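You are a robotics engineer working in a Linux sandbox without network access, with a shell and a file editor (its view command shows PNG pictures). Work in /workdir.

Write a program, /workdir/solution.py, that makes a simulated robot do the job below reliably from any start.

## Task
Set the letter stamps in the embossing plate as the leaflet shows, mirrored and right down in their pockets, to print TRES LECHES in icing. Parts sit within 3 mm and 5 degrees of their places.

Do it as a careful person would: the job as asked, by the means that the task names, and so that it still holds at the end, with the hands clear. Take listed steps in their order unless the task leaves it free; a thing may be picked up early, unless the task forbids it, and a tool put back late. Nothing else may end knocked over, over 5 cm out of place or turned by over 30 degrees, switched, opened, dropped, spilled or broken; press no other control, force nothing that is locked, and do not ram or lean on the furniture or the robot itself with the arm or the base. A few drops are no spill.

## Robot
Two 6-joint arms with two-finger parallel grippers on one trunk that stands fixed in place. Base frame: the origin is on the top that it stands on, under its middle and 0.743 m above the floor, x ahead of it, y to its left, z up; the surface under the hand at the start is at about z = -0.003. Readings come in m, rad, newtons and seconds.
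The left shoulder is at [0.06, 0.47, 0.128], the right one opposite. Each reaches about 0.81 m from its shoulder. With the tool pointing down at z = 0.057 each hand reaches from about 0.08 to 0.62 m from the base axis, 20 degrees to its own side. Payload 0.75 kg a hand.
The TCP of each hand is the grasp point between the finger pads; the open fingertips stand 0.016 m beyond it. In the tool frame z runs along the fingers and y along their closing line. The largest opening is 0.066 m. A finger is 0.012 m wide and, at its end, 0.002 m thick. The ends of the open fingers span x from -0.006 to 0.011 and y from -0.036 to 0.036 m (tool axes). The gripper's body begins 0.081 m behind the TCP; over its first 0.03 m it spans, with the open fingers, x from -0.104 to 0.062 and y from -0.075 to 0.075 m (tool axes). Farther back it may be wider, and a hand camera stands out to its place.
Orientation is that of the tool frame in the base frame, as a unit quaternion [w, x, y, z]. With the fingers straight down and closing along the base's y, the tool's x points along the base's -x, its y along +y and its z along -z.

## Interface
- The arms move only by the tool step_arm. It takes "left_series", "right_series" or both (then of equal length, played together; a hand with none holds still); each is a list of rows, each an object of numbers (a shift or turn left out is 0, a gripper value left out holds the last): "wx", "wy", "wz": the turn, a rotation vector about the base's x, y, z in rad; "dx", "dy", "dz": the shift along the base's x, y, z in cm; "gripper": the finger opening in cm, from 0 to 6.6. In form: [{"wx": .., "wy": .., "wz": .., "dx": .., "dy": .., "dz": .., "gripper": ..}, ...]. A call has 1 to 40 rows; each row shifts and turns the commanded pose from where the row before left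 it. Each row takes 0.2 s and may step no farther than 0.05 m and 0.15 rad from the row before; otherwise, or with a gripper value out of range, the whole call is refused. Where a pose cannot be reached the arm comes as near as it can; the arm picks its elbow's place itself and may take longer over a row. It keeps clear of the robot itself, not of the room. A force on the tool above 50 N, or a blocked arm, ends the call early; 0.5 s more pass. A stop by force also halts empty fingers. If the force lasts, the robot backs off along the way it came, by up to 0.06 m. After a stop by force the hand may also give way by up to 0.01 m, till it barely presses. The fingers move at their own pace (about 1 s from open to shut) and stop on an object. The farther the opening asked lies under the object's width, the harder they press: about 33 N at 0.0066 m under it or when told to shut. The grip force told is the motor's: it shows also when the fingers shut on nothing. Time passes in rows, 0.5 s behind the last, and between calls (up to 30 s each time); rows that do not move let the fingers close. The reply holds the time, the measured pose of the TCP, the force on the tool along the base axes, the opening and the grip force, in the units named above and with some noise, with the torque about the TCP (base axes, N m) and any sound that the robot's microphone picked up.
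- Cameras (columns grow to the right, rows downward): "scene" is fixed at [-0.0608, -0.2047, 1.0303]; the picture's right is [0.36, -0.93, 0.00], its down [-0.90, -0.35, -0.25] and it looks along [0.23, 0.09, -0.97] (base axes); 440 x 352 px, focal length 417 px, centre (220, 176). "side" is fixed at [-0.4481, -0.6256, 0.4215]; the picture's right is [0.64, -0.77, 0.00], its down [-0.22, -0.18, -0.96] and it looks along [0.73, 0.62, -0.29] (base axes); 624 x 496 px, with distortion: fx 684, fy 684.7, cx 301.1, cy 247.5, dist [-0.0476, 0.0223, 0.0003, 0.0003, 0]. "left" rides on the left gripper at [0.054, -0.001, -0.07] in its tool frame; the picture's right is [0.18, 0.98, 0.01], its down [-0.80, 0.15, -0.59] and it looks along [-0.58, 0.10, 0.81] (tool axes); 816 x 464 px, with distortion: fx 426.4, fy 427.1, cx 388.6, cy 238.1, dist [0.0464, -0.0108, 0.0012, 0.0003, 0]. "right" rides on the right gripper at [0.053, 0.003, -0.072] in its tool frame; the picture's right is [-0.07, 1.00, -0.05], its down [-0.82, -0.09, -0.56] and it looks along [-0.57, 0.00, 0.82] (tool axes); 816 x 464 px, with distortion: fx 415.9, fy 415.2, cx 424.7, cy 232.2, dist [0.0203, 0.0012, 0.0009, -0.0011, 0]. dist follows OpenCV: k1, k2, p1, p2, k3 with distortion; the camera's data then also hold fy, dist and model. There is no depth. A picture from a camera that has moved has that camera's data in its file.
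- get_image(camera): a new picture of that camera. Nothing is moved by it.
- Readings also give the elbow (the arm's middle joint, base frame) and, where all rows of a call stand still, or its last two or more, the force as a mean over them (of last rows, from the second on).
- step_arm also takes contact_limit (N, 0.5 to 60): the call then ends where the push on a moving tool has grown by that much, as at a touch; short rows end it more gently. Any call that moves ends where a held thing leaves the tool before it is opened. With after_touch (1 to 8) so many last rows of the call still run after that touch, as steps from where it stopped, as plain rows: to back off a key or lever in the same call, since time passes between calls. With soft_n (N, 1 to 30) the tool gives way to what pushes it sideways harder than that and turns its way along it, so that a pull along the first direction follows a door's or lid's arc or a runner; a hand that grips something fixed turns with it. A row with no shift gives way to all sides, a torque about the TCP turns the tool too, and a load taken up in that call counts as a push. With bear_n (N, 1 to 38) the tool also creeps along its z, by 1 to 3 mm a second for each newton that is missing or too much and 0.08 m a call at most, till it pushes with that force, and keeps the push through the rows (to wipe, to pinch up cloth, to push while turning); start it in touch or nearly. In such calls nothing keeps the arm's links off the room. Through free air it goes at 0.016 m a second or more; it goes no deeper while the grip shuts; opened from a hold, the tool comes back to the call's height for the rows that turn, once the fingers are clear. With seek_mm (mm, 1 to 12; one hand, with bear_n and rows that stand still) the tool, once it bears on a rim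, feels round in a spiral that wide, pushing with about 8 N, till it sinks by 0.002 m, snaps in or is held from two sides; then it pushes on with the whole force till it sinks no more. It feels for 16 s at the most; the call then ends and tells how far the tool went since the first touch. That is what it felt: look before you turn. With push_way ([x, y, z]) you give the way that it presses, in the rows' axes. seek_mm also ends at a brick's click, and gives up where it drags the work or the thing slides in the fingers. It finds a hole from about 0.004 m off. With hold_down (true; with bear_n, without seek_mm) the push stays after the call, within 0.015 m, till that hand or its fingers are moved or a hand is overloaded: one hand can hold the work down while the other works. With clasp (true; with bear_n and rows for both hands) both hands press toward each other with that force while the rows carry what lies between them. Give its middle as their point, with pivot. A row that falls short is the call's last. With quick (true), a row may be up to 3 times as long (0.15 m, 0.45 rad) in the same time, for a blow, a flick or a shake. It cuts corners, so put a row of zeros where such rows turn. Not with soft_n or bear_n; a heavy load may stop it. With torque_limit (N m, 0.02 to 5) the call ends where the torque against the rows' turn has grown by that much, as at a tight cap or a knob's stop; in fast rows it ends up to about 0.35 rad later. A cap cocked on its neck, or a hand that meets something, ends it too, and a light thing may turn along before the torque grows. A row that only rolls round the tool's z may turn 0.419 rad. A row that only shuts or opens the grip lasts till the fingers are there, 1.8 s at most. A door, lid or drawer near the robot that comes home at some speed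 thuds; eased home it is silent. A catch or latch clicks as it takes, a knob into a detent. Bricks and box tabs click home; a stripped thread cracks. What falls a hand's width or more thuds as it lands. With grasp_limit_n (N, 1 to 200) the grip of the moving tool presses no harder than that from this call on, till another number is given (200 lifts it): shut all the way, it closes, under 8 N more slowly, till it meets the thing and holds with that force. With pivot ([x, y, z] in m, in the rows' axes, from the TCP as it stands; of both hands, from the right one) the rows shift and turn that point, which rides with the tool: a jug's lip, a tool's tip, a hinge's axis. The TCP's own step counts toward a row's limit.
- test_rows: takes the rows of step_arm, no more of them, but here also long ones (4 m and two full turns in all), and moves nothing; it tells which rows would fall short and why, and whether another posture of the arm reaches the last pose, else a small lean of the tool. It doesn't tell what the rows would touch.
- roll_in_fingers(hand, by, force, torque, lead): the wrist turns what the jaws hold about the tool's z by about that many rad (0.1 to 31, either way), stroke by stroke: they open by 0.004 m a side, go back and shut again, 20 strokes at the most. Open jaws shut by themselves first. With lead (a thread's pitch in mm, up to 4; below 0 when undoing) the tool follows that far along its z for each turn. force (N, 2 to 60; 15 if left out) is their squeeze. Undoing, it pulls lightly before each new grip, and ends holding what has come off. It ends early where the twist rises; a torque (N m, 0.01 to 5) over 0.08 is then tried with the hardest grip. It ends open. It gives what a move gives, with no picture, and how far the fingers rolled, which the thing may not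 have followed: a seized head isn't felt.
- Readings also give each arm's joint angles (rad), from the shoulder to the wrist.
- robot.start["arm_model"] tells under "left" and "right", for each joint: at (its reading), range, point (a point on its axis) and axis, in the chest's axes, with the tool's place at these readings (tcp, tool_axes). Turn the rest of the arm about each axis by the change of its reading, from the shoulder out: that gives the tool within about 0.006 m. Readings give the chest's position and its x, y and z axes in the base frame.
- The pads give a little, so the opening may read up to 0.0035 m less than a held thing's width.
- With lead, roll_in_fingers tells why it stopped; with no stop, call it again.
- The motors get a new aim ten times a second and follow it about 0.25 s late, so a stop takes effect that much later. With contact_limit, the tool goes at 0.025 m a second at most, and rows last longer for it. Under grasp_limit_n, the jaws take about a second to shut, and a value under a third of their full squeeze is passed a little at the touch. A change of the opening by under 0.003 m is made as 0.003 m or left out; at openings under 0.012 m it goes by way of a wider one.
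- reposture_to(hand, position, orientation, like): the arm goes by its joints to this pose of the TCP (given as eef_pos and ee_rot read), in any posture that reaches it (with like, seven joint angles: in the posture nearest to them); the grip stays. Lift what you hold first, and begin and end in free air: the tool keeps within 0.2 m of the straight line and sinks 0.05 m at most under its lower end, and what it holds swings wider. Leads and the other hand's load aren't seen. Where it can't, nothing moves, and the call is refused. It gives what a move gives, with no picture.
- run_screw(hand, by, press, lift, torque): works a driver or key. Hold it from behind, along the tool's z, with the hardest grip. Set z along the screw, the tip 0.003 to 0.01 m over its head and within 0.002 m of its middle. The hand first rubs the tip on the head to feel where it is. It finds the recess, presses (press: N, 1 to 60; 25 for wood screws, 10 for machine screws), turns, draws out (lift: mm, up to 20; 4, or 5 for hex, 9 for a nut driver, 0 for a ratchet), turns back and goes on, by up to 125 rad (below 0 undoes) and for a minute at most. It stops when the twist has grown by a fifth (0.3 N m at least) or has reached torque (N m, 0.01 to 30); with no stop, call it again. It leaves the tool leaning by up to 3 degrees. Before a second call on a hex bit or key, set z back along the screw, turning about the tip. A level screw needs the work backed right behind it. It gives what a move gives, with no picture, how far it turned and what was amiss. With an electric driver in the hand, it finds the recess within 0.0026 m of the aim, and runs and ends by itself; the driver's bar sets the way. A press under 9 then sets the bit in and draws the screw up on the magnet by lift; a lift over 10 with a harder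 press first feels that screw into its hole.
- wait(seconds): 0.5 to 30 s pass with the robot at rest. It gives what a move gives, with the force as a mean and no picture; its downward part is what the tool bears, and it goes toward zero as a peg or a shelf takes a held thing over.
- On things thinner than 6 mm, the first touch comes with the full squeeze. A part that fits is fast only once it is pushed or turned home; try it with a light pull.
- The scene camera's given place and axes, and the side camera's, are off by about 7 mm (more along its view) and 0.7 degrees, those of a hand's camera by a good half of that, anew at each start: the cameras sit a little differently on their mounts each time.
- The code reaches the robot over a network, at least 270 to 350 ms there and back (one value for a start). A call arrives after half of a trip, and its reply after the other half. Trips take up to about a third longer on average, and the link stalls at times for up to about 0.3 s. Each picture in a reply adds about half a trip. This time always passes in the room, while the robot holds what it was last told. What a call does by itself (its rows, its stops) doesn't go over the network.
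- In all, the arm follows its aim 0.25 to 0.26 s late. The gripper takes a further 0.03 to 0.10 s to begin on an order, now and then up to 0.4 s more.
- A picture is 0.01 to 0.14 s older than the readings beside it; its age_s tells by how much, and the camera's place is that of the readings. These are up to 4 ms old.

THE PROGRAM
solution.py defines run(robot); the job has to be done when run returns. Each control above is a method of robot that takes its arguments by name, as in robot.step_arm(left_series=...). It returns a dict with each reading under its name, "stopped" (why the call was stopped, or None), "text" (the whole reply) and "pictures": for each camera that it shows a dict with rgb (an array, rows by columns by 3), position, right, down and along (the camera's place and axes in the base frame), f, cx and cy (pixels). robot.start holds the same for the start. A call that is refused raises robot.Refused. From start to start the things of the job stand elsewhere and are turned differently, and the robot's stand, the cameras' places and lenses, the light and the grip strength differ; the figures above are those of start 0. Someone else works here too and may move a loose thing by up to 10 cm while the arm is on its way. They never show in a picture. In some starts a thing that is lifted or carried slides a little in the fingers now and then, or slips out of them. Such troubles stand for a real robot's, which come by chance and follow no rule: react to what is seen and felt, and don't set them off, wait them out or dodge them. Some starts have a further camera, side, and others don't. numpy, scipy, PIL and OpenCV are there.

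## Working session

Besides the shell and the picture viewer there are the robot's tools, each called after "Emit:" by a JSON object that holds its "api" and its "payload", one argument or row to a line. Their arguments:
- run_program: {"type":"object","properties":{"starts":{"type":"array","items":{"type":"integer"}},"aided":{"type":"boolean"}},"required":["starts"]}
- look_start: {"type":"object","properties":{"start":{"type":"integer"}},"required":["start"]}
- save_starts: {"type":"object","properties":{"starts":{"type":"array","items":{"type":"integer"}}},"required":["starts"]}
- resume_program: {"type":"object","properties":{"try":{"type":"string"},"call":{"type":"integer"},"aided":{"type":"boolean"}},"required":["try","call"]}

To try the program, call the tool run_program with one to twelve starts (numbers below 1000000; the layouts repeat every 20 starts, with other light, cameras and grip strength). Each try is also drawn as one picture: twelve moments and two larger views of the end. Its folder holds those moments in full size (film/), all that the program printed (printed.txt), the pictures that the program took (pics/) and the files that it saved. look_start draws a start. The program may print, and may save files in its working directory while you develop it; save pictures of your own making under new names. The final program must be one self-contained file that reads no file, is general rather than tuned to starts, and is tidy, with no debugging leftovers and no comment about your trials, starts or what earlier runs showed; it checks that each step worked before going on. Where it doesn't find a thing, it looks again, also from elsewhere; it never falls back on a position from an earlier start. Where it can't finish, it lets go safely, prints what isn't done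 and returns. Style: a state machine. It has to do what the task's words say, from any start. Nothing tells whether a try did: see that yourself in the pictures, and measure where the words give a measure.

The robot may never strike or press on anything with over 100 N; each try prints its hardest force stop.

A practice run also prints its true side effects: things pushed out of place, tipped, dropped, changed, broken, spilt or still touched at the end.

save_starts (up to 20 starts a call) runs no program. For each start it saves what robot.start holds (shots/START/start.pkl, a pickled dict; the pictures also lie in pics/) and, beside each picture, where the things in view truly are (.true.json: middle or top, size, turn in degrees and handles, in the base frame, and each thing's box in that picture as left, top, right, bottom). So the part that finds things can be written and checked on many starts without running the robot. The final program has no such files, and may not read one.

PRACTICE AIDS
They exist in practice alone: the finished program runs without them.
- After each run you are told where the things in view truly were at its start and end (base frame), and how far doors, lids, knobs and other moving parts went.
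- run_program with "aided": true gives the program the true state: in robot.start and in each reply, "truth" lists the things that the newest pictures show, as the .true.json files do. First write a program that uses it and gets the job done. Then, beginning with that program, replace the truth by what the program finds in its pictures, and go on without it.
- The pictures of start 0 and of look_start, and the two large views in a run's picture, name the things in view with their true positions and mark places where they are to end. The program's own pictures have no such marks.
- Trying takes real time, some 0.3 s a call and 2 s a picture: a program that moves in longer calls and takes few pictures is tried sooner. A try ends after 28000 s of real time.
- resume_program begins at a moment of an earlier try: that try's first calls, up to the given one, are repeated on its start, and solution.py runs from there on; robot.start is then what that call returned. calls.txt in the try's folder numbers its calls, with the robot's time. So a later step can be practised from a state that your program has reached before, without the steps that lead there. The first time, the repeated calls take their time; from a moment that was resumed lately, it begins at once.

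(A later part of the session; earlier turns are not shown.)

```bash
                         - 0.5 * length(nearer.outward(stamp.centre)))
        return self.locate

    def locate(self):
        """Looks at the stamp closely, and from all sides if its letter doesn't show."""
        point = self.stamp.centre
        view = self.overview(point)
        self.bench.stamps.remove(self.stamp)
        self.stamp = self.pick_out(view, point)
        if self.stamp is None:
            for stamp in self.bench.stamps:
                stamp.read = stamp.read or apart(stamp.centre, point) < 15 * MM
                stamp.votes[self.letter] *= apart(stamp.centre, point) > 15 * MM
            self.trouble = f"stamp {self.letter} was not where it had been seen"
            return self.choose
        for yaw in (0, 90, 160, -90):
            vantage = None if self.stamp.read else self.vantage(self.stamp.centre, 0.08, 0.07, (yaw, yaw - 25, yaw + 25))
            if vantage:
                self.stamp = self.pick_out(self.look_from(*vantage), self.stamp.centre) or self.stamp
        if not self.stamp.read:
            self.stamp.pose = letter_down(self.stamp.pose)
        return self.decide

    def pick_out(self, view, point):
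        found = [stamp for stamp in self.bench.study(view, self.arm.white, point) if stamp.promise(self.letter) > 0]
        return min(found, key=lambda stamp: apart(stamp.centre, point), default=None)

    def decide(self):
        """Plans the stamp's next move."""
        obstacles = self.bench.obstacles(but=self.stamp)
        endings = finishes(self.arms, self.bench.seats(self.pocket), obstacles)
        spots = self.bench.free_spots(self.stamp.centre, but=self.stamp)
        self.plan = plan_move(self.arms, self.stamp.pose, spots, endings, obstacles) if endings else NO_PLAN
        if self.plan.grasp is None:
            self.trouble = f"no hand can take stamp {self.letter} to its pocket"
            return self.survey
        return self.grasp

    def grasp(self):
        """Measures the stamp once more from just above it, takes it and lifts it."""
        _, arm, hold, opening = self.plan.grasp
        tool = self.stamp.pose @ inverse(hold)
        self.take_arm(arm)
        self.travel(shifted(tool, -(HOVER + 25 * MM) * tool[:3, 2]))
        arm.grip(max(opening, 38 * MM))
        arm.ease(tool, -tool[:3, 2], [HOVER + 10 * MM, HOVER])
        found = find_stamp(arm.look(), self.letter, self.stamp.centre, self.bench.over_plate(self.stamp.centre))
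        if found is None:
            raise Setback(f"stamp {self.letter} was not where it had been seen")
        pose = nearest_alike(found[1].pose, self.stamp.pose)
        if length(step_between(self.stamp.pose, pose)[:3]) > 15 * DEG:
            raise Setback(f"stamp {self.letter} did not lie as it had been seen")
        self.stamp.pose, tool = pose, pose @ inverse(hold)
        arm.grip(opening)
        arm.ease(tool, -tool[:3, 2], np.array([24, 16, 11, 5, 0]) * MM)
        if length(arm.pose[:3, 3] - tool[:3, 3]) > 5 * MM:
            raise Setback(f"the fingers did not get down beside stamp {self.letter}")
        self.hold = inverse(arm.pose) @ pose
        self.hold[1, 3] = 0
        arm.grip(0)
        if abs(arm.opening + 1.5 * MM - gripped_width(hold)) > 2.5 * MM:
            self.let_go(opening)
            raise Setback(f"the fingers did not close squarely on stamp {self.letter}")
        self.bench.stamps = [stamp for stamp in self.bench.stamps if apart(stamp.centre, pose[:3, 3]) > 12 * MM]
        self.rise()
        return self.carry_over

    def carry_over(self):
        """Carries the stamp, low, to above where it is to go."""
        self.travel(self.plan.target @ inverse(self.hold))
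        if not self.holding():
            raise Setback(f"stamp {self.letter} slipped out of the fingers")
        return self.aim if self.plan.final else self.put_down

    def put_down(self):
        """Lowers the stamp till the table bears it, and lets it go."""
        arm, target = self.arm, self.plan.target
        tool = target @ inverse(self.hold)
        arm.ease(tool, Z, [40 * MM, 26 * MM])
        arm.move([shifted(tool, 8 * MM * Z)], 5 * MM)
        if self.miss(target)[2] > 15 * MM:
            self.bench.spots = self.bench.spots[apart(self.bench.spots, target[:3, 3]) > 50 * MM]
            raise Setback("something lay where a stamp was to be put down")
        for depth in np.arange(0, 17, 4) * MM:
            arm.move([shifted(tool, -depth * Z)], 3 * MM)
            if self.miss(target)[2] + depth > 3.5 * MM:
                break
        self.stamp = Stamp(Counter({self.letter: 3}), arm.pose @ self.hold)
        self.bench.stamps.append(self.stamp)
        self.let_go(gripped_width(self.hold) + RELEASE_PLAY)
        self.rise()
        return self.choose

    def aim(self):
        """Measures the stamp in the fingers against the plate, each time from lower down."""
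        arm, bench, seat = self.arm, self.bench, self.plan.target
        for heights in ([40 * MM, 28 * MM], [20 * MM, 14 * MM]):
            arm.ease(seat @ inverse(self.hold), Z, heights)
            view = arm.look()
            fit = find_held_stamp(view, self.letter, arm.pose @ self.hold, arm.pose[:3, 1])
            if fit is None or not bench.track_plate(view, [carry(fit.pose, STAMP_HULL)]):
                raise Setback(f"stamp {self.letter} could not be measured against the plate")
            self.hold = inverse(arm.pose) @ fit.pose
            seat = min(bench.seats(self.pocket), key=lambda pose: length(step_between(pose, fit.pose)[:3]))
            self.plan = self.plan._replace(target=seat)
            tool = seat @ inverse(self.hold)
            if not arm.kinematics.reaches(tool, 0.4) or bench.obstacles().hand_gap(tool) < 4 * MM:
                raise Setback(f"stamp {self.letter} can't be set as it is held")
            if length(self.miss(seat)[:2]) > 15 * MM:
                return self.try_again
        return self.insert

    def insert(self):
        """Lines the stamp up over its pocket and pushes it down, circling a little if it meets the rim."""
        arm, seat = self.arm, self.plan.target
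        tool = seat @ inverse(self.hold)
        for height in np.array([12, 11, 10.5, 10]) * MM:
            arm.ease(tool, Z, [height])
            if length(self.miss(seat)[:2]) < 0.6 * MM:
                break
        for height in np.array([8, 5.5, 3, 0]) * MM:
            if self.miss(seat)[2] > POCKET_DEPTH - 2 * MM:
                tool = shifted(tool, -self.miss(seat) * [0.7, 0.7, 0])
            arm.move([shifted(tool, height * Z)], 2 * MM)
        for radius, angle in product(np.array([1.5, 3]) * MM, np.arange(0, 360, 90) * DEG):
            if self.miss(seat)[2] < POCKET_DEPTH - 2.5 * MM:
                arm.move([shifted(tool, -4 * MM * Z)], 2 * MM)
                return self.release
            arm.move([shifted(tool, turn(angle * Z) @ X * radius - 2 * MM * Z)], 2 * MM)
        self.trouble = f"stamp {self.letter} did not go into its pocket"
        return self.try_again

    def try_again(self):
        """Takes the held stamp up for a new approach, as long as tries are left."""
        self.moves[self.pocket] += 1
        if self.moves[self.pocket] % 4 == 0:
            raise Setback(self.trouble)
        return self.carry_over

    def release(self):
        """Lets the stamp go and checks from above that it sits right."""
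        arm, bench = self.arm, self.bench
        self.let_go(gripped_width(self.hold) + RELEASE_PLAY)
        arm.ease(arm.pose, Z, [20 * MM, 28 * MM])
        view = arm.look()
        bench.track_plate(view, [carry(self.plan.target, STAMP_HULL)])
        if self.is_seated(view, self.pocket):
            bench.filled.add(self.pocket)
        else:
            self.reject(self.pocket)
        return self.choose

    def reject(self, pocket):
        self.trouble = f"stamp {LETTERS[pocket]} did not sit right in its pocket"
        self.stamp = Stamp(Counter({LETTERS[pocket]: 3}), self.bench.seat(pocket))
        self.bench.stamps.append(self.stamp)
        self.bench.filled.discard(pocket)

    def proofread(self):
        """Checks all stamps once more, from two sides if need be."""
        doubtful = set(self.bench.filled)
        for end in (40 * MM, -40 * MM, 0):
            view = self.overview(carry(self.bench.plate, end * X))
            self.bench.track_plate(view)
            doubtful = {pocket for pocket in doubtful if not self.is_seated(view, pocket)}
            if not doubtful:
                return self.finish
        for pocket in doubtful:
            self.reject(pocket)
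        return self.choose

    def recover(self):
        """After a setback: looks for a lost stamp under the hand, or plans to put a held one down."""
        if self.hold is not None and not self.holding():
            under = carry(self.arm.pose, FINGERTIPS) * [1, 1, 0] + (self.bench.table + 15 * MM) * Z
            self.stamp, self.hold = Stamp(Counter({self.letter: 3}), make_pose(position=under)), None
            self.bench.stamps.append(self.stamp)
        self.rise()
        if self.arm.white is None:
            return self.prepare
        if self.hold is None:
            return self.choose
        self.plan = self.unloading_plan()
        return self.carry_over if self.plan.grasp else self.give_up

    def unloading_plan(self):
        here, obstacles = self.arm.pose[:3, 3], self.bench.obstacles()
        endings = finishes(self.arms, self.bench.seats(self.pocket), obstacles)
        grasp = Grasp(0, self.arm, self.hold, self.arm.opening)
        return put_down_plan([grasp], here, self.bench.free_spots(here), endings, obstacles, np.inf)

    def finish(self):
        self.travel(self.arm.rest_pose)
        print("All stamps of", " ".join(WORDS), "are set.")

    def give_up(self):
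        """Lets go safely and tells what isn't done."""
        try:
            if self.holding():
                self.travel(self.stamp.pose @ inverse(self.hold))
                self.arm.ease(self.stamp.pose @ inverse(self.hold), Z, [30 * MM, 10 * MM, 0])
                self.let_go(gripped_width(self.hold) + RELEASE_PLAY)
            self.travel(self.arm.rest_pose)
        except (Setback, self.robot.Refused) as setback:
            print("The hand could not be taken clear:", setback)
        missing = [f"{letter} (pocket {pocket + 1})" for pocket, letter in enumerate(LETTERS)
                   if pocket not in self.bench.filled]
        print(f"Not done: {self.trouble}. Not set: {', '.join(missing) or 'none'}.")


def run(robot):
    Job(robot).run()
E
python3 - <<'E'
s=open('/workdir/src/40_stamps.py').read()
s=s.replace('''def find_held_stamp(''','''def nearest_alike(pose, other):
    """The pose with its axes renamed so that they lie nearest to the other's."""
    return max((pose @ make_pose(rotation) for rotation in QUARTER_TURNS),
               key=lambda renamed: np.trace(renamed[:3, :3].T @ other[:3, :3]))


def letter_down(pose):
    """The pose with its axes renamed so that the letter faces down."""
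    return min((pose @ make_pose(rotation) for rotation in QUARTER_TURNS),
               key=lambda renamed: renamed[2, 2] - 0.1 * abs(renamed[:3, 1] @ pose[:3, 1]))


def find_held_stamp(''').replace('UPRIGHT = spun(','QUARTER_TURNS = Rotation.create_group("O").as_matrix()\nUPRIGHT = spun(')
open('/workdir/src/40_stamps.py','w').write(s)
s=open('/workdir/src/55_planning.py').read()
s=s.replace("    seat, least = endings[0].target[:3, 3], endings[0].cost\n","    seat, least = (endings[0].target[:3, 3], endings[0].cost) if endings else (origin, 0)\n")
open('/workdir/src/55_planning.py','w').write(s)
E
cat > exp/dev.py <<'E'
import traceback
OUT=[]
def say(*a): OUT.append(' '.join(str(x) for x in a))
def mm(x): return '('+' '.join(f'{v/MM:.1f}' for v in np.ravel(x))+')'
def dg(x): return '('+' '.join(f'{v/DEG:.1f}' for v in np.ravel(x))+')'
def sp(s): return dg(s[:3])+mm(s[3:])
def desc(p): return f'{mm(p[:3,3])} yaw {heading(p[:3,0])/DEG:.0f} tilt {angle_between(p[:3,2],Z)/DEG:.0f}'
def _wrap(name):
    f=getattr(Job,name)
    def g(self):
        t0=time.process_time();i0=len(LOG);ex=''
        try: nxt=f(self)
        except Setback as e: say(f'[{i0}-{len(LOG)-1}]',name,'SETBACK',e);raise
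        try:
            if name in('calibrate','survey'): ex=desc(self.bench.plate)+' '+' '.join(''.join(f'{k}{v:.1f}' for k,v in s.votes.items())+mm(s.centre[:2]) for s in self.bench.stamps)+f' spots {len(self.bench.spots)}'
            if name=='prepare': ex=desc(self.bench.leaflet.face)+mm(self.bench.leaflet.half_width)
            if name=='locate' and self.stamp: ex=f'{self.letter} {desc(self.stamp.pose)} read {self.stamp.read}'
            if name=='decide': p=self.plan;ex=f'{p.grasp.arm.name} cost {p.cost:.1f}/{p.grasp.cost:.1f} final {p.final} w {gripped_width(p.grasp.hold)/MM:.0f} open {p.grasp.opening/MM:.0f} pitch {angle_between(p.grasp.hold[:3,2],-Z)/DEG:.0f} to {desc(p.target)}'
            if name in('grasp','aim'): ex='hold '+sp(step_between(self.plan.grasp.hold,self.hold))+f' w {self.arm.opening}'
            if name=='insert': ex=' '.join(TR)
            if name=='release': ex='plate '+desc(self.bench.plate)
        except Exception as e: ex='?'
        if name not in('choose','carry_over'): say(f'[{i0}-{len(LOG)-1}]',name,ex,f'cpu {time.process_time()-t0:.0f}','->',nxt and nxt.__name__)
        del TR[:]
        return nxt
    g.__name__=name;setattr(Job,name,g)
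for _n in 'prepare calibrate survey choose locate decide grasp carry_over put_down aim insert try_again release proofread recover finish give_up'.split(): _wrap(_n)
TR=[];JOB=[]
_mv=Arm.move
def _move(self,poses,pace=ROW_SHIFT):
    _mv(self,poses,pace);j=JOB[0]
    tag(goal=poses[-1],pose=self.pose,lead=self.command-self.joints)
    if 'short' in self.readings['text']: say('   SHORT',[l for l in self.readings['text'].split('\n') if 'short' in l])
    if j.hold is not None and j.plan.final: TR.append(mm(j.miss(j.plan.target)))
Arm.move=_move
_pl=Arm.play
def _play(self,rows):
    try: _pl(self,rows)
    finally:
        x=[l for l in self.readings['text'].split('\n') if not l.startswith(('left','right','chest','time'))]
        if x: say('   TEXT',len(LOG)-1,x)
Arm.play=_play
_lk=Arm.look
def _look(self):
    v=_lk(self);j=JOB[0];tag(cam=v.pose,tool=v.pose@inverse(self.calibration.mount),opening=self.opening,white=self.white,bench=pickle.dumps({k:x for k,x in j.bench.__dict__.items() if k in('plate','table','filled')}),hold=j.hold,pocket=j.pocket,at=j.stamp and j.stamp.pose);return v
Arm.look=_look
_is=Job.is_seated
def _seated(self,view,pocket):
    global fit_stamp
    keep=fit_stamp;got=[]
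    fit_stamp=lambda *a:(got.append(keep(*a)),got[-1])[1]
    try: ok=_is(self,view,pocket)
    finally: fit_stamp=keep
    f=got[-1];say('   seat',len(LOG)-1,pocket,LETTERS[pocket],ok,sp(step_between(self.bench.seat(pocket),f.pose)),f'{share_found(f):.2f} {share_found(f,f.edges.polarity!=0):.2f}');return ok
Job.is_seated=_seated
def run(robot):
    r=Rec(robot)
    try: JOB.append(Job(r));JOB[0].run()
    except Exception: say(traceback.format_exc());raise
    finally: r.save();open('trace.txt','w').write('\n'.join(OUT)+'\n')
E
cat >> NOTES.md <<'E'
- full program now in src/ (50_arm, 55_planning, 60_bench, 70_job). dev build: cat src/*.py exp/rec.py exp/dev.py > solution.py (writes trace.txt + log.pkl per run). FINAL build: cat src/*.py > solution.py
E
cat src/*.py exp/rec.py exp/dev.py > solution.py && python3 -c "
exec(open('solution.py').read());print(len(HAND_POINTS))" && wc -l src/*.py && python3 -m pyflakes solution.py 2>&1 | head
```

```text
228
  148 src/10_geometry.py
  169 src/20_view.py
   36 src/25_fingers.py
   96 src/30_plate.py
   54 src/35_calibration.py
  189 src/40_stamps.py
  116 src/45_survey.py
  111 src/50_arm.py
  200 src/55_planning.py
  126 src/60_bench.py
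  401 src/70_job.py
 1646 total
python3.13: No module named pyflakes
```

Emit:
{"api": "run_program", "payload": {
  "starts": [4,1],
  "aided": true
}}

```text
start 4: the program ran to its end; ended at 1356 s after 703 calls; force stops 0; side effects: none; picture: runs/008_start4/film.png
truly, at the start (base frame, m): embossing plate middle [0.325, 0.013, 0.008], turned -86.0 degrees; letter t stamp middle [0.327, 0.312, 0.017], turned -87.0 degrees; letter r stamp middle [0.124, 0.224, 0.009], turned -45.0 degrees; letter e stamp middle [0.226, 0.301, 0.017], turned 136.0 degrees; letter s stamp middle [0.341, 0.177, 0.017], turned 121.0 degrees; letter l stamp middle [0.273, -0.245, 0.017], turned -127.0 degrees; letter e stamp middle [0.479, -0.305, 0.008], turned 70.0 degrees; letter c stamp middle [0.238, -0.297, 0.017], turned -47.0 degrees; letter h stamp middle [0.24, 0.263, 0.017], turned -40.0 degrees; letter e stamp middle [0.399, -0.161, 0.017], turned -115.0 degrees; letter s stamp middle [0.316, -0.249, 0.017], turned 142.0 degrees; letter a stamp middle [0.259, -0.196, 0.017], turned 93.0 degrees; embosser leaflet middle [0.541, 0.008, 0.127], turned -91.0 degrees; letter board middle [0.318, -0.255, 0.003], turned -87.0 degrees; letter p stamp middle [0.196, 0.166, 0.017], turned -75.0 degrees; stamp board middle [0.245, 0.234, 0.003], turned -83.0 degrees
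truly, at the end (base frame, m): embossing plate middle [0.321, 0.013, 0.008], turned -86.0 degrees; letter t stamp middle [0.352, -0.025, 0.02], turned -86.0 degrees; letter r stamp middle [0.35, 0.002, 0.021], turned -86.0 degrees; letter e stamp middle [0.348, 0.029, 0.02], turned -86.0 degrees; letter s stamp middle [0.346, 0.055, 0.021], turned 94.0 degrees; letter l stamp middle [0.298, -0.056, 0.02], turned -86.0 degrees; letter e stamp middle [0.29, 0.051, 0.02], turned -86.0 degrees; letter c stamp middle [0.294, -0.002, 0.021], turned -86.0 degrees; letter h stamp middle [0.292, 0.025, 0.02], turned -86.0 degrees; letter e stamp middle [0.296, -0.029, 0.02], turned -86.0 degrees; letter s stamp middle [0.289, 0.078, 0.021], turned 94.0 degrees; letter board middle [0.318, -0.255, 0.003], turned -87.0 degrees; stamp board middle [0.245, 0.234, 0.003], turned -83.0 degrees; letter a stamp middle [0.258, -0.196, 0.017], turned 93.0 degrees; letter p stamp middle [0.196, 0.166, 0.017], turned -75.0 degrees
All stamps of TRES LECHES are set.

start 1: the program ran to its end; ended at 1090 s after 541 calls; force stops 0; side effects: none; picture: runs/008_start1/film.png
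truly, at the start (base frame, m): embossing plate middle [0.355, -0.052, 0.006], turned -98.0 degrees; letter t stamp middle [0.328, -0.237, 0.014], turned 98.0 degrees; letter r stamp middle [0.368, -0.3, 0.014], turned 27.0 degrees; letter e stamp middle [0.202, -0.366, 0.006], turned 110.0 degrees; letter s stamp middle [0.47, 0.126, 0.006], turned 106.0 degrees; letter l stamp middle [0.245, 0.242, 0.014], turned -116.0 degrees; letter e stamp middle [0.339, -0.385, 0.014], turned -109.0 degrees; letter c stamp middle [0.304, 0.248, 0.014], turned -169.0 degrees; letter h stamp middle [0.065, -0.193, 0.006], turned -124.0 degrees; letter e stamp middle [0.41, 0.283, 0.014], turned -97.0 degrees; letter s stamp middle [0.248, 0.337, 0.014], turned 157.0 degrees; letter a stamp middle [0.282, -0.238, 0.014], turned 91.0 degrees; letter board middle [0.342, -0.302, 0.0], turned -89.0 degrees; letter p stamp middle [0.265, 0.173, 0.014], turned -88.0 degrees; stamp board middle [0.331, 0.23, 0.0], turned -96.0 degrees; embosser leaflet middle [0.623, -0.055, 0.137], turned -88.0 degrees
truly, at the end (base frame, m): embossing plate middle [0.353, -0.049, 0.006], turned -98.0 degrees; letter t stamp middle [0.376, -0.092, 0.018], turned -97.0 degrees; letter r stamp middle [0.379, -0.066, 0.019], turned -97.0 degrees; letter e stamp middle [0.383, -0.039, 0.018], turned -97.0 degrees; letter s stamp middle [0.387, -0.012, 0.018], turned 82.0 degrees; letter l stamp middle [0.317, -0.112, 0.018], turned -98.0 degrees; letter e stamp middle [0.321, -0.085, 0.018], turned -97.0 degrees; letter c stamp middle [0.324, -0.058, 0.018], turned -98.0 degrees; letter h stamp middle [0.327, -0.032, 0.018], turned -97.0 degrees; letter e stamp middle [0.331, -0.005, 0.018], turned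 -97.0 degrees; letter s stamp middle [0.335, 0.022, 0.018], turned -98.0 degrees; letter board middle [0.342, -0.302, 0.0], turned -89.0 degrees; letter a stamp middle [0.282, -0.238, 0.014], turned 91.0 degrees; stamp board middle [0.331, 0.23, 0.0], turned -96.0 degrees; letter p stamp middle [0.265, 0.173, 0.014], turned -88.0 degrees
All stamps of TRES LECHES are set.
```

```bash
cd /workdir && ls && wc -l src/*.py
```

```text
exp
pics
runs
shots
solution.py
src
start0
v
  148 src/10_geometry.py
  169 src/20_view.py
   36 src/25_fingers.py
   96 src/30_plate.py
   54 src/35_calibration.py
  189 src/40_stamps.py
  116 src/45_survey.py
  111 src/50_arm.py
  200 src/55_planning.py
  126 src/60_bench.py
  401 src/70_job.py
 1646 total
```

```bash
cd /workdir && cat src/70_job.py
```

```text
# -------------------------------------------------------- the state machine

MOVES_PER_LETTER = 14
MAX_SURVEYS = 10
SURVEY_LINES = (0.27, 0.35, 0.2)
SURVEY_STOPS = ((0.41, 90), (0.28, 90), (0.15, 90), (0.47, -90), (0.35, -90), (0.23, -90), (0.11, -90))
PLATE_STOPS = (((0, 0.12, 0.19), -90), ((-0.05, 0.06, 0.14), 0), ((-0.02, 0, 0.12), 70), ((0, 0.07, 0.08), -90))
RELEASE_PLAY = 12 * MM


class Job:
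    """Each state is a method that does one step, checks it and returns the next state."""

    def __init__(self, robot):
        self.robot = robot
        self.arms = [Arm(robot, name) for name in ("left", "right")]
        self.bench = Bench(self.arms)
        self.pocket = self.stamp = self.plan = self.hold = None
        self.moves, self.surveys, self.setbacks = Counter(), 0, 0
        self.trouble = "no reason is known"

    def run(self):
        state = self.prepare
        while state:
            try:
                state = state()
            except (Setback, self.robot.Refused) as setback:
                self.trouble, self.setbacks = str(setback), self.setbacks + 1
                state = self.recover if self.setbacks < 60 else self.give_up

    @property
    def letter(self):
        return LETTERS[self.pocket]

    # -- motions that several states share

    def take_arm(self, arm):
        """Only one arm is over the work at a time."""
        if arm is not self.arm:
            self.travel(self.arm.rest_pose)
            self.arm = arm

    def rise(self):
        top = self.bench.obstacles().raised(self.arm.pose)
        height = top[2, 3] - self.arm.pose[2, 3]
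        if height > 10 * MM:
            self.arm.ease(top, -Z, [height / 2, 0])

    def travel(self, goal):
        self.rise()
        obstacles = self.bench.obstacles()
        goal = obstacles.raised(goal)
        self.arm.move(route(self.arm, goal, obstacles))
        if length(self.arm.pose[:3, 3] - goal[:3, 3]) > 45 * MM:
            raise Setback(f"the {self.arm.name} arm did not get where it was sent")

    def vantage(self, point, back, height, yaws):
        """An arm and a clear pose from which it sees the point; yaws count from the arm's line to it."""
        obstacles = self.bench.obstacles()
        arms = sorted(self.arms, key=lambda arm: length(arm.outward(point)) - 0.06 * (arm is self.arm))
        for arm, yaw in product(arms, yaws):
            facing = pointing_down(heading(arms[0].outward(point)) + yaw * DEG)
            pose = make_pose(facing, point + back * facing[:, 0] + height * Z)
            if arm.kinematics.reaches(pose, 0.5) and obstacles.gap(pose, FULL_OPENING) > 15 * MM:
                return arm, pose
        return None

    def look_from(self, arm, pose):
        self.take_arm(arm)
        self.travel(pose)
        arm.grip(FULL_OPENING)
        return arm.look()

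    def overview(self, point):
        yaws = (0, 45, -45, 90, -90, 135, -135)
        for back, height in ((0.03, 0.09), (0.08, 0.09), (0.13, 0.12)):
            vantage = self.vantage(point, back, height, yaws)
            if vantage:
                return self.look_from(*vantage)
        raise Setback("a place is out of the hand cameras' sight")

    def sweep(self, arm):
        """Pictures of an arm's half of the table, each time along another line."""
        self.take_arm(arm)
        line, shots = SURVEY_LINES[self.surveys % len(SURVEY_LINES)], []
        for aside, yaw in SURVEY_STOPS:
            pose = make_pose(pointing_down(arm.side * yaw * DEG), (max(line, 0.6 * aside), arm.side * aside, 0.33))
            self.travel(arm.within(pose, 0.42))
            arm.grip(FULL_OPENING)
            shots.append(arm.shot())
        return shots

    def sight_plate(self, shot):
        view = self.arm.view(shot)
        fit = find_plate(view, self.bench.table + PLATE_HEIGHT, self.bench.plate, doubt=3)
        if fit is None:
            return []
        self.bench.plate = fit.pose
        return [Sighting(self.arm.calibration, shot.joints, inverse(view.pose) @ fit.pose, fit.error)]

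    def holding(self):
        return self.hold is not None and self.arm.opening > 12 * MM

    def miss(self, target):
        """How far the held stamp is from a pose."""
        return (self.arm.pose @ self.hold)[:3, 3] - target[:3, 3]

    def let_go(self, opening):
        """Takes the load off the hand first, so that it doesn't jump as the fingers open."""
        self.arm.move([shifted(self.arm.pose, 2 * MM * Z)], 3 * MM)
        self.arm.grip(opening)
        self.hold = None

    def is_seated(self, view, pocket):
        """Whether the picture shows the pocket's letter, the right way round and right down in it."""
        seat = self.bench.seat(pocket)
        spread = np.array([2 * DEG, 2 * DEG, 3 * DEG, 0.3 * MM, 0.3 * MM, 3 * MM])
        fit = fit_stamp(view, stamp_outline(LETTERS[pocket], True), seat, spread)
        step = step_between(seat, fit.pose)
        return shows_letter(fit) and length(step[:3]) < 4 * DEG and length(step[3:]) < 2 * MM

    # -- states

    def prepare(self):
        """Takes both arms out of the fixed camera's way and finds the leaflet, to keep clear of it."""
        for arm in self.arms:
            radius = max(length(arm.outward(arm.pose[:3, 3])) - 0.1, 0.22)
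            arm.move([shifted(arm.within(arm.pose, radius), 30 * MM * Z), arm.rest_pose])
        picture = self.robot.get_image(camera="scene")["pictures"]["scene"]
        self.bench.leaflet = find_leaflet(View(picture, camera_pose(picture)), self.bench.table)
        return self.calibrate

    def calibrate(self):
        """Each hand looks over its half of the table, and at the plate from several sides."""
        bench, sweeps, sightings = self.bench, [], []
        for arm in self.arms:
            shots = self.sweep(arm)
            sweeps.append(shots)
            arm.find_mount(shots)
            own = [sighting for shot in shots[:2:-1] for sighting in self.sight_plate(shot)]
            for offset, yaw in PLATE_STOPS if own else ():
                position = bench.plate[:3, 3] + np.array(offset) * [1, arm.side, 1]
                pose = arm.within(make_pose(pointing_down(arm.side * yaw * DEG), position), 0.52)
                if arm.kinematics.reaches(pose, 0.4) and bench.obstacles().gap(pose, FULL_OPENING) > 35 * MM:
                    self.travel(pose)
                    arm.grip(FULL_OPENING)
                    own += self.sight_plate(arm.shot())
            sightings.append(own)
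        self.surveys += 1
        enough = min(map(len, sightings)) >= 4
        plate = calibrate([arm.calibration for arm in self.arms], sum(sightings, []), bench.plate) if enough else None
        if plate is None:
            bench.plate, self.trouble = None, "the plate was not found"
            return self.calibrate if self.surveys < len(SURVEY_LINES) else self.give_up
        bench.plate, bench.table = plate, plate[2, 3] - PLATE_HEIGHT
        for arm, shots in zip(self.arms, sweeps):
            arm.white = plate_white(map(arm.view, shots), plate)
        bench.take_stock([(arm.view(shot), arm.white) for arm, shots in zip(self.arms, sweeps) for shot in shots])
        return self.choose

    def survey(self):
        """Looks over the whole table again."""
        if self.surveys >= MAX_SURVEYS:
            return self.give_up
        arms = sorted(self.arms, key=lambda arm: arm is not self.arm)
        views = [(arm.view(shot), arm.white) for arm in arms for shot in self.sweep(arm)]
        self.surveys += 1
        for view, _ in sorted(views, key=lambda entry: -entry[0].sees(carry(self.bench.plate, POCKETS)).sum()):
            if self.bench.track_plate(view):
                break
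        self.bench.take_stock(views)
        return self.choose

    def choose(self):
        """Picks the next pocket in the leaflet's order, and the handiest stamp that may belong in it."""
        empty = [pocket for pocket in range(len(LETTERS)) if pocket not in self.bench.filled]
        if not empty:
            return self.proofread
        self.pocket = empty[0]
        self.moves[self.pocket] += 1
        if self.moves[self.pocket] > MOVES_PER_LETTER:
            return self.give_up
        likely = [stamp for stamp in self.bench.stamps if stamp.promise(self.letter) > 0.15]
        if not likely:
            self.trouble = f"no loose stamp {self.letter} was found"
            return self.survey
        nearer = min(self.arms, key=lambda arm: length(arm.outward(self.bench.seat(self.pocket)[:3, 3])))
        self.stamp = max(likely, key=lambda stamp: min(stamp.promise(self.letter), 1.5) + (stamp is self.stamp)
                         - 0.5 * length(nearer.outward(stamp.centre)))
        return self.locate

    def locate(self):
        """Looks at the stamp closely, and from all sides if its letter doesn't show."""
        point = self.stamp.centre
        view = self.overview(point)
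        self.bench.stamps.remove(self.stamp)
        self.stamp = self.pick_out(view, point)
        if self.stamp is None:
            for stamp in self.bench.stamps:
                stamp.read = stamp.read or apart(stamp.centre, point) < 15 * MM
                stamp.votes[self.letter] *= apart(stamp.centre, point) > 15 * MM
            self.trouble = f"stamp {self.letter} was not where it had been seen"
            return self.choose
        for yaw in (0, 90, 160, -90):
            vantage = None if self.stamp.read else self.vantage(self.stamp.centre, 0.08, 0.07, (yaw, yaw - 25, yaw + 25))
            if vantage:
                self.stamp = self.pick_out(self.look_from(*vantage), self.stamp.centre) or self.stamp
        if not self.stamp.read:
            self.stamp.pose = letter_down(self.stamp.pose)
        return self.decide

    def pick_out(self, view, point):
        found = [stamp for stamp in self.bench.study(view, self.arm.white, point) if stamp.promise(self.letter) > 0]
        return min(found, key=lambda stamp: apart(stamp.centre, point), default=None)

    def decide(self):
        """Plans the stamp's next move."""
        obstacles = self.bench.obstacles(but=self.stamp)
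        endings = finishes(self.arms, self.bench.seats(self.pocket), obstacles)
        spots = self.bench.free_spots(self.stamp.centre, but=self.stamp)
        self.plan = plan_move(self.arms, self.stamp.pose, spots, endings, obstacles) if endings else NO_PLAN
        if self.plan.grasp is None:
            self.trouble = f"no hand can take stamp {self.letter} to its pocket"
            return self.survey
        return self.grasp

    def grasp(self):
        """Measures the stamp once more from just above it, takes it and lifts it."""
        _, arm, hold, opening = self.plan.grasp
        tool = self.stamp.pose @ inverse(hold)
        self.take_arm(arm)
        self.travel(shifted(tool, -(HOVER + 25 * MM) * tool[:3, 2]))
        arm.grip(max(opening, 38 * MM))
        arm.ease(tool, -tool[:3, 2], [HOVER + 10 * MM, HOVER])
        found = find_stamp(arm.look(), self.letter, self.stamp.centre, self.bench.over_plate(self.stamp.centre))
        if found is None:
            raise Setback(f"stamp {self.letter} was not where it had been seen")
        pose = nearest_alike(found[1].pose, self.stamp.pose)
        if length(step_between(self.stamp.pose, pose)[:3]) > 15 * DEG:
            raise Setback(f"stamp {self.letter} did not lie as it had been seen")
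        self.stamp.pose, tool = pose, pose @ inverse(hold)
        arm.grip(opening)
        arm.ease(tool, -tool[:3, 2], np.array([24, 16, 11, 5, 0]) * MM)
        if length(arm.pose[:3, 3] - tool[:3, 3]) > 5 * MM:
            raise Setback(f"the fingers did not get down beside stamp {self.letter}")
        self.hold = inverse(arm.pose) @ pose
        self.hold[1, 3] = 0
        arm.grip(0)
        if abs(arm.opening + 1.5 * MM - gripped_width(hold)) > 2.5 * MM:
            self.let_go(opening)
            raise Setback(f"the fingers did not close squarely on stamp {self.letter}")
        self.bench.stamps = [stamp for stamp in self.bench.stamps if apart(stamp.centre, pose[:3, 3]) > 12 * MM]
        self.rise()
        return self.carry_over

    def carry_over(self):
        """Carries the stamp, low, to above where it is to go."""
        self.travel(self.plan.target @ inverse(self.hold))
        if not self.holding():
            raise Setback(f"stamp {self.letter} slipped out of the fingers")
        return self.aim if self.plan.final else self.put_down

    def put_down(self):
        """Lowers the stamp till the table bears it, and lets it go."""
        arm, target = self.arm, self.plan.target
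        tool = target @ inverse(self.hold)
        arm.ease(tool, Z, [40 * MM, 26 * MM])
        arm.move([shifted(tool, 8 * MM * Z)], 5 * MM)
        if self.miss(target)[2] > 15 * MM:
            self.bench.spots = self.bench.spots[apart(self.bench.spots, target[:3, 3]) > 50 * MM]
            raise Setback("something lay where a stamp was to be put down")
        for depth in np.arange(0, 17, 4) * MM:
            arm.move([shifted(tool, -depth * Z)], 3 * MM)
            if self.miss(target)[2] + depth > 3.5 * MM:
                break
        self.stamp = Stamp(Counter({self.letter: 3}), arm.pose @ self.hold)
        self.bench.stamps.append(self.stamp)
        self.let_go(gripped_width(self.hold) + RELEASE_PLAY)
        self.rise()
        return self.choose

    def aim(self):
        """Measures the stamp in the fingers against the plate, each time from lower down."""
        arm, bench, seat = self.arm, self.bench, self.plan.target
        for heights in ([40 * MM, 28 * MM], [20 * MM, 14 * MM]):
            arm.ease(seat @ inverse(self.hold), Z, heights)
            view = arm.look()
            fit = find_held_stamp(view, self.letter, arm.pose @ self.hold, arm.pose[:3, 1])
            if fit is None or not bench.track_plate(view, [carry(fit.pose, STAMP_HULL)]):
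                raise Setback(f"stamp {self.letter} could not be measured against the plate")
            self.hold = inverse(arm.pose) @ fit.pose
            seat = min(bench.seats(self.pocket), key=lambda pose: length(step_between(pose, fit.pose)[:3]))
            self.plan = self.plan._replace(target=seat)
            tool = seat @ inverse(self.hold)
            if not arm.kinematics.reaches(tool, 0.4) or bench.obstacles().hand_gap(tool) < 4 * MM:
                raise Setback(f"stamp {self.letter} can't be set as it is held")
            if length(self.miss(seat)[:2]) > 15 * MM:
                return self.try_again
        return self.insert

    def insert(self):
        """Lines the stamp up over its pocket and pushes it down, circling a little if it meets the rim."""
        arm, seat = self.arm, self.plan.target
        tool = seat @ inverse(self.hold)
        for height in np.array([12, 11, 10.5, 10]) * MM:
            arm.ease(tool, Z, [height])
            if length(self.miss(seat)[:2]) < 0.6 * MM:
                break
        for height in np.array([8, 5.5, 3, 0]) * MM:
            if self.miss(seat)[2] > POCKET_DEPTH - 2 * MM:
                tool = shifted(tool, -self.miss(seat) * [0.7, 0.7, 0])
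            arm.move([shifted(tool, height * Z)], 2 * MM)
        for radius, angle in product(np.array([1.5, 3]) * MM, np.arange(0, 360, 90) * DEG):
            if self.miss(seat)[2] < POCKET_DEPTH - 2.5 * MM:
                arm.move([shifted(tool, -4 * MM * Z)], 2 * MM)
                return self.release
            arm.move([shifted(tool, turn(angle * Z) @ X * radius - 2 * MM * Z)], 2 * MM)
        self.trouble = f"stamp {self.letter} did not go into its pocket"
        return self.try_again

    def try_again(self):
        """Takes the held stamp up for a new approach, as long as tries are left."""
        self.moves[self.pocket] += 1
        if self.moves[self.pocket] % 4 == 0:
            raise Setback(self.trouble)
        return self.carry_over

    def release(self):
        """Lets the stamp go and checks from above that it sits right."""
        arm, bench = self.arm, self.bench
        self.let_go(gripped_width(self.hold) + RELEASE_PLAY)
        arm.ease(arm.pose, Z, [20 * MM, 28 * MM])
        view = arm.look()
        bench.track_plate(view, [carry(self.plan.target, STAMP_HULL)])
        if self.is_seated(view, self.pocket):
            bench.filled.add(self.pocket)
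        else:
            self.reject(self.pocket)
        return self.choose

    def reject(self, pocket):
        self.trouble = f"stamp {LETTERS[pocket]} did not sit right in its pocket"
        self.stamp = Stamp(Counter({LETTERS[pocket]: 3}), self.bench.seat(pocket))
        self.bench.stamps.append(self.stamp)
        self.bench.filled.discard(pocket)

    def proofread(self):
        """Checks all stamps once more, from two sides if need be."""
        doubtful = set(self.bench.filled)
        for end in (40 * MM, -40 * MM, 0):
            view = self.overview(carry(self.bench.plate, end * X))
            self.bench.track_plate(view)
            doubtful = {pocket for pocket in doubtful if not self.is_seated(view, pocket)}
            if not doubtful:
                return self.finish
        for pocket in doubtful:
            self.reject(pocket)
        return self.choose

    def recover(self):
        """After a setback: looks for a lost stamp under the hand, or plans to put a held one down."""
        if self.hold is not None and not self.holding():
            under = carry(self.arm.pose, FINGERTIPS) * [1, 1, 0] + (self.bench.table + 15 * MM) * Z
            self.stamp, self.hold = Stamp(Counter({self.letter: 3}), make_pose(position=under)), None
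            self.bench.stamps.append(self.stamp)
        self.rise()
        if self.arm.white is None:
            return self.prepare
        if self.hold is None:
            return self.choose
        self.plan = self.unloading_plan()
        return self.carry_over if self.plan.grasp else self.give_up

    def unloading_plan(self):
        here, obstacles = self.arm.pose[:3, 3], self.bench.obstacles()
        endings = finishes(self.arms, self.bench.seats(self.pocket), obstacles)
        grasp = Grasp(0, self.arm, self.hold, self.arm.opening)
        return put_down_plan([grasp], here, self.bench.free_spots(here), endings, obstacles, np.inf)

    def finish(self):
        self.travel(self.arm.rest_pose)
        print("All stamps of", " ".join(WORDS), "are set.")

    def give_up(self):
        """Lets go safely and tells what isn't done."""
        try:
            if self.holding():
                self.travel(self.stamp.pose @ inverse(self.hold))
                self.arm.ease(self.stamp.pose @ inverse(self.hold), Z, [30 * MM, 10 * MM, 0])
                self.let_go(gripped_width(self.hold) + RELEASE_PLAY)
            self.travel(self.arm.rest_pose)
        except (Setback, self.robot.Refused) as setback:
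            print("The hand could not be taken clear:", setback)
        missing = [f"{letter} (pocket {pocket + 1})" for pocket, letter in enumerate(LETTERS)
                   if pocket not in self.bench.filled]
        print(f"Not done: {self.trouble}. Not set: {', '.join(missing) or 'none'}.")


def run(robot):
    Job(robot).run()
```

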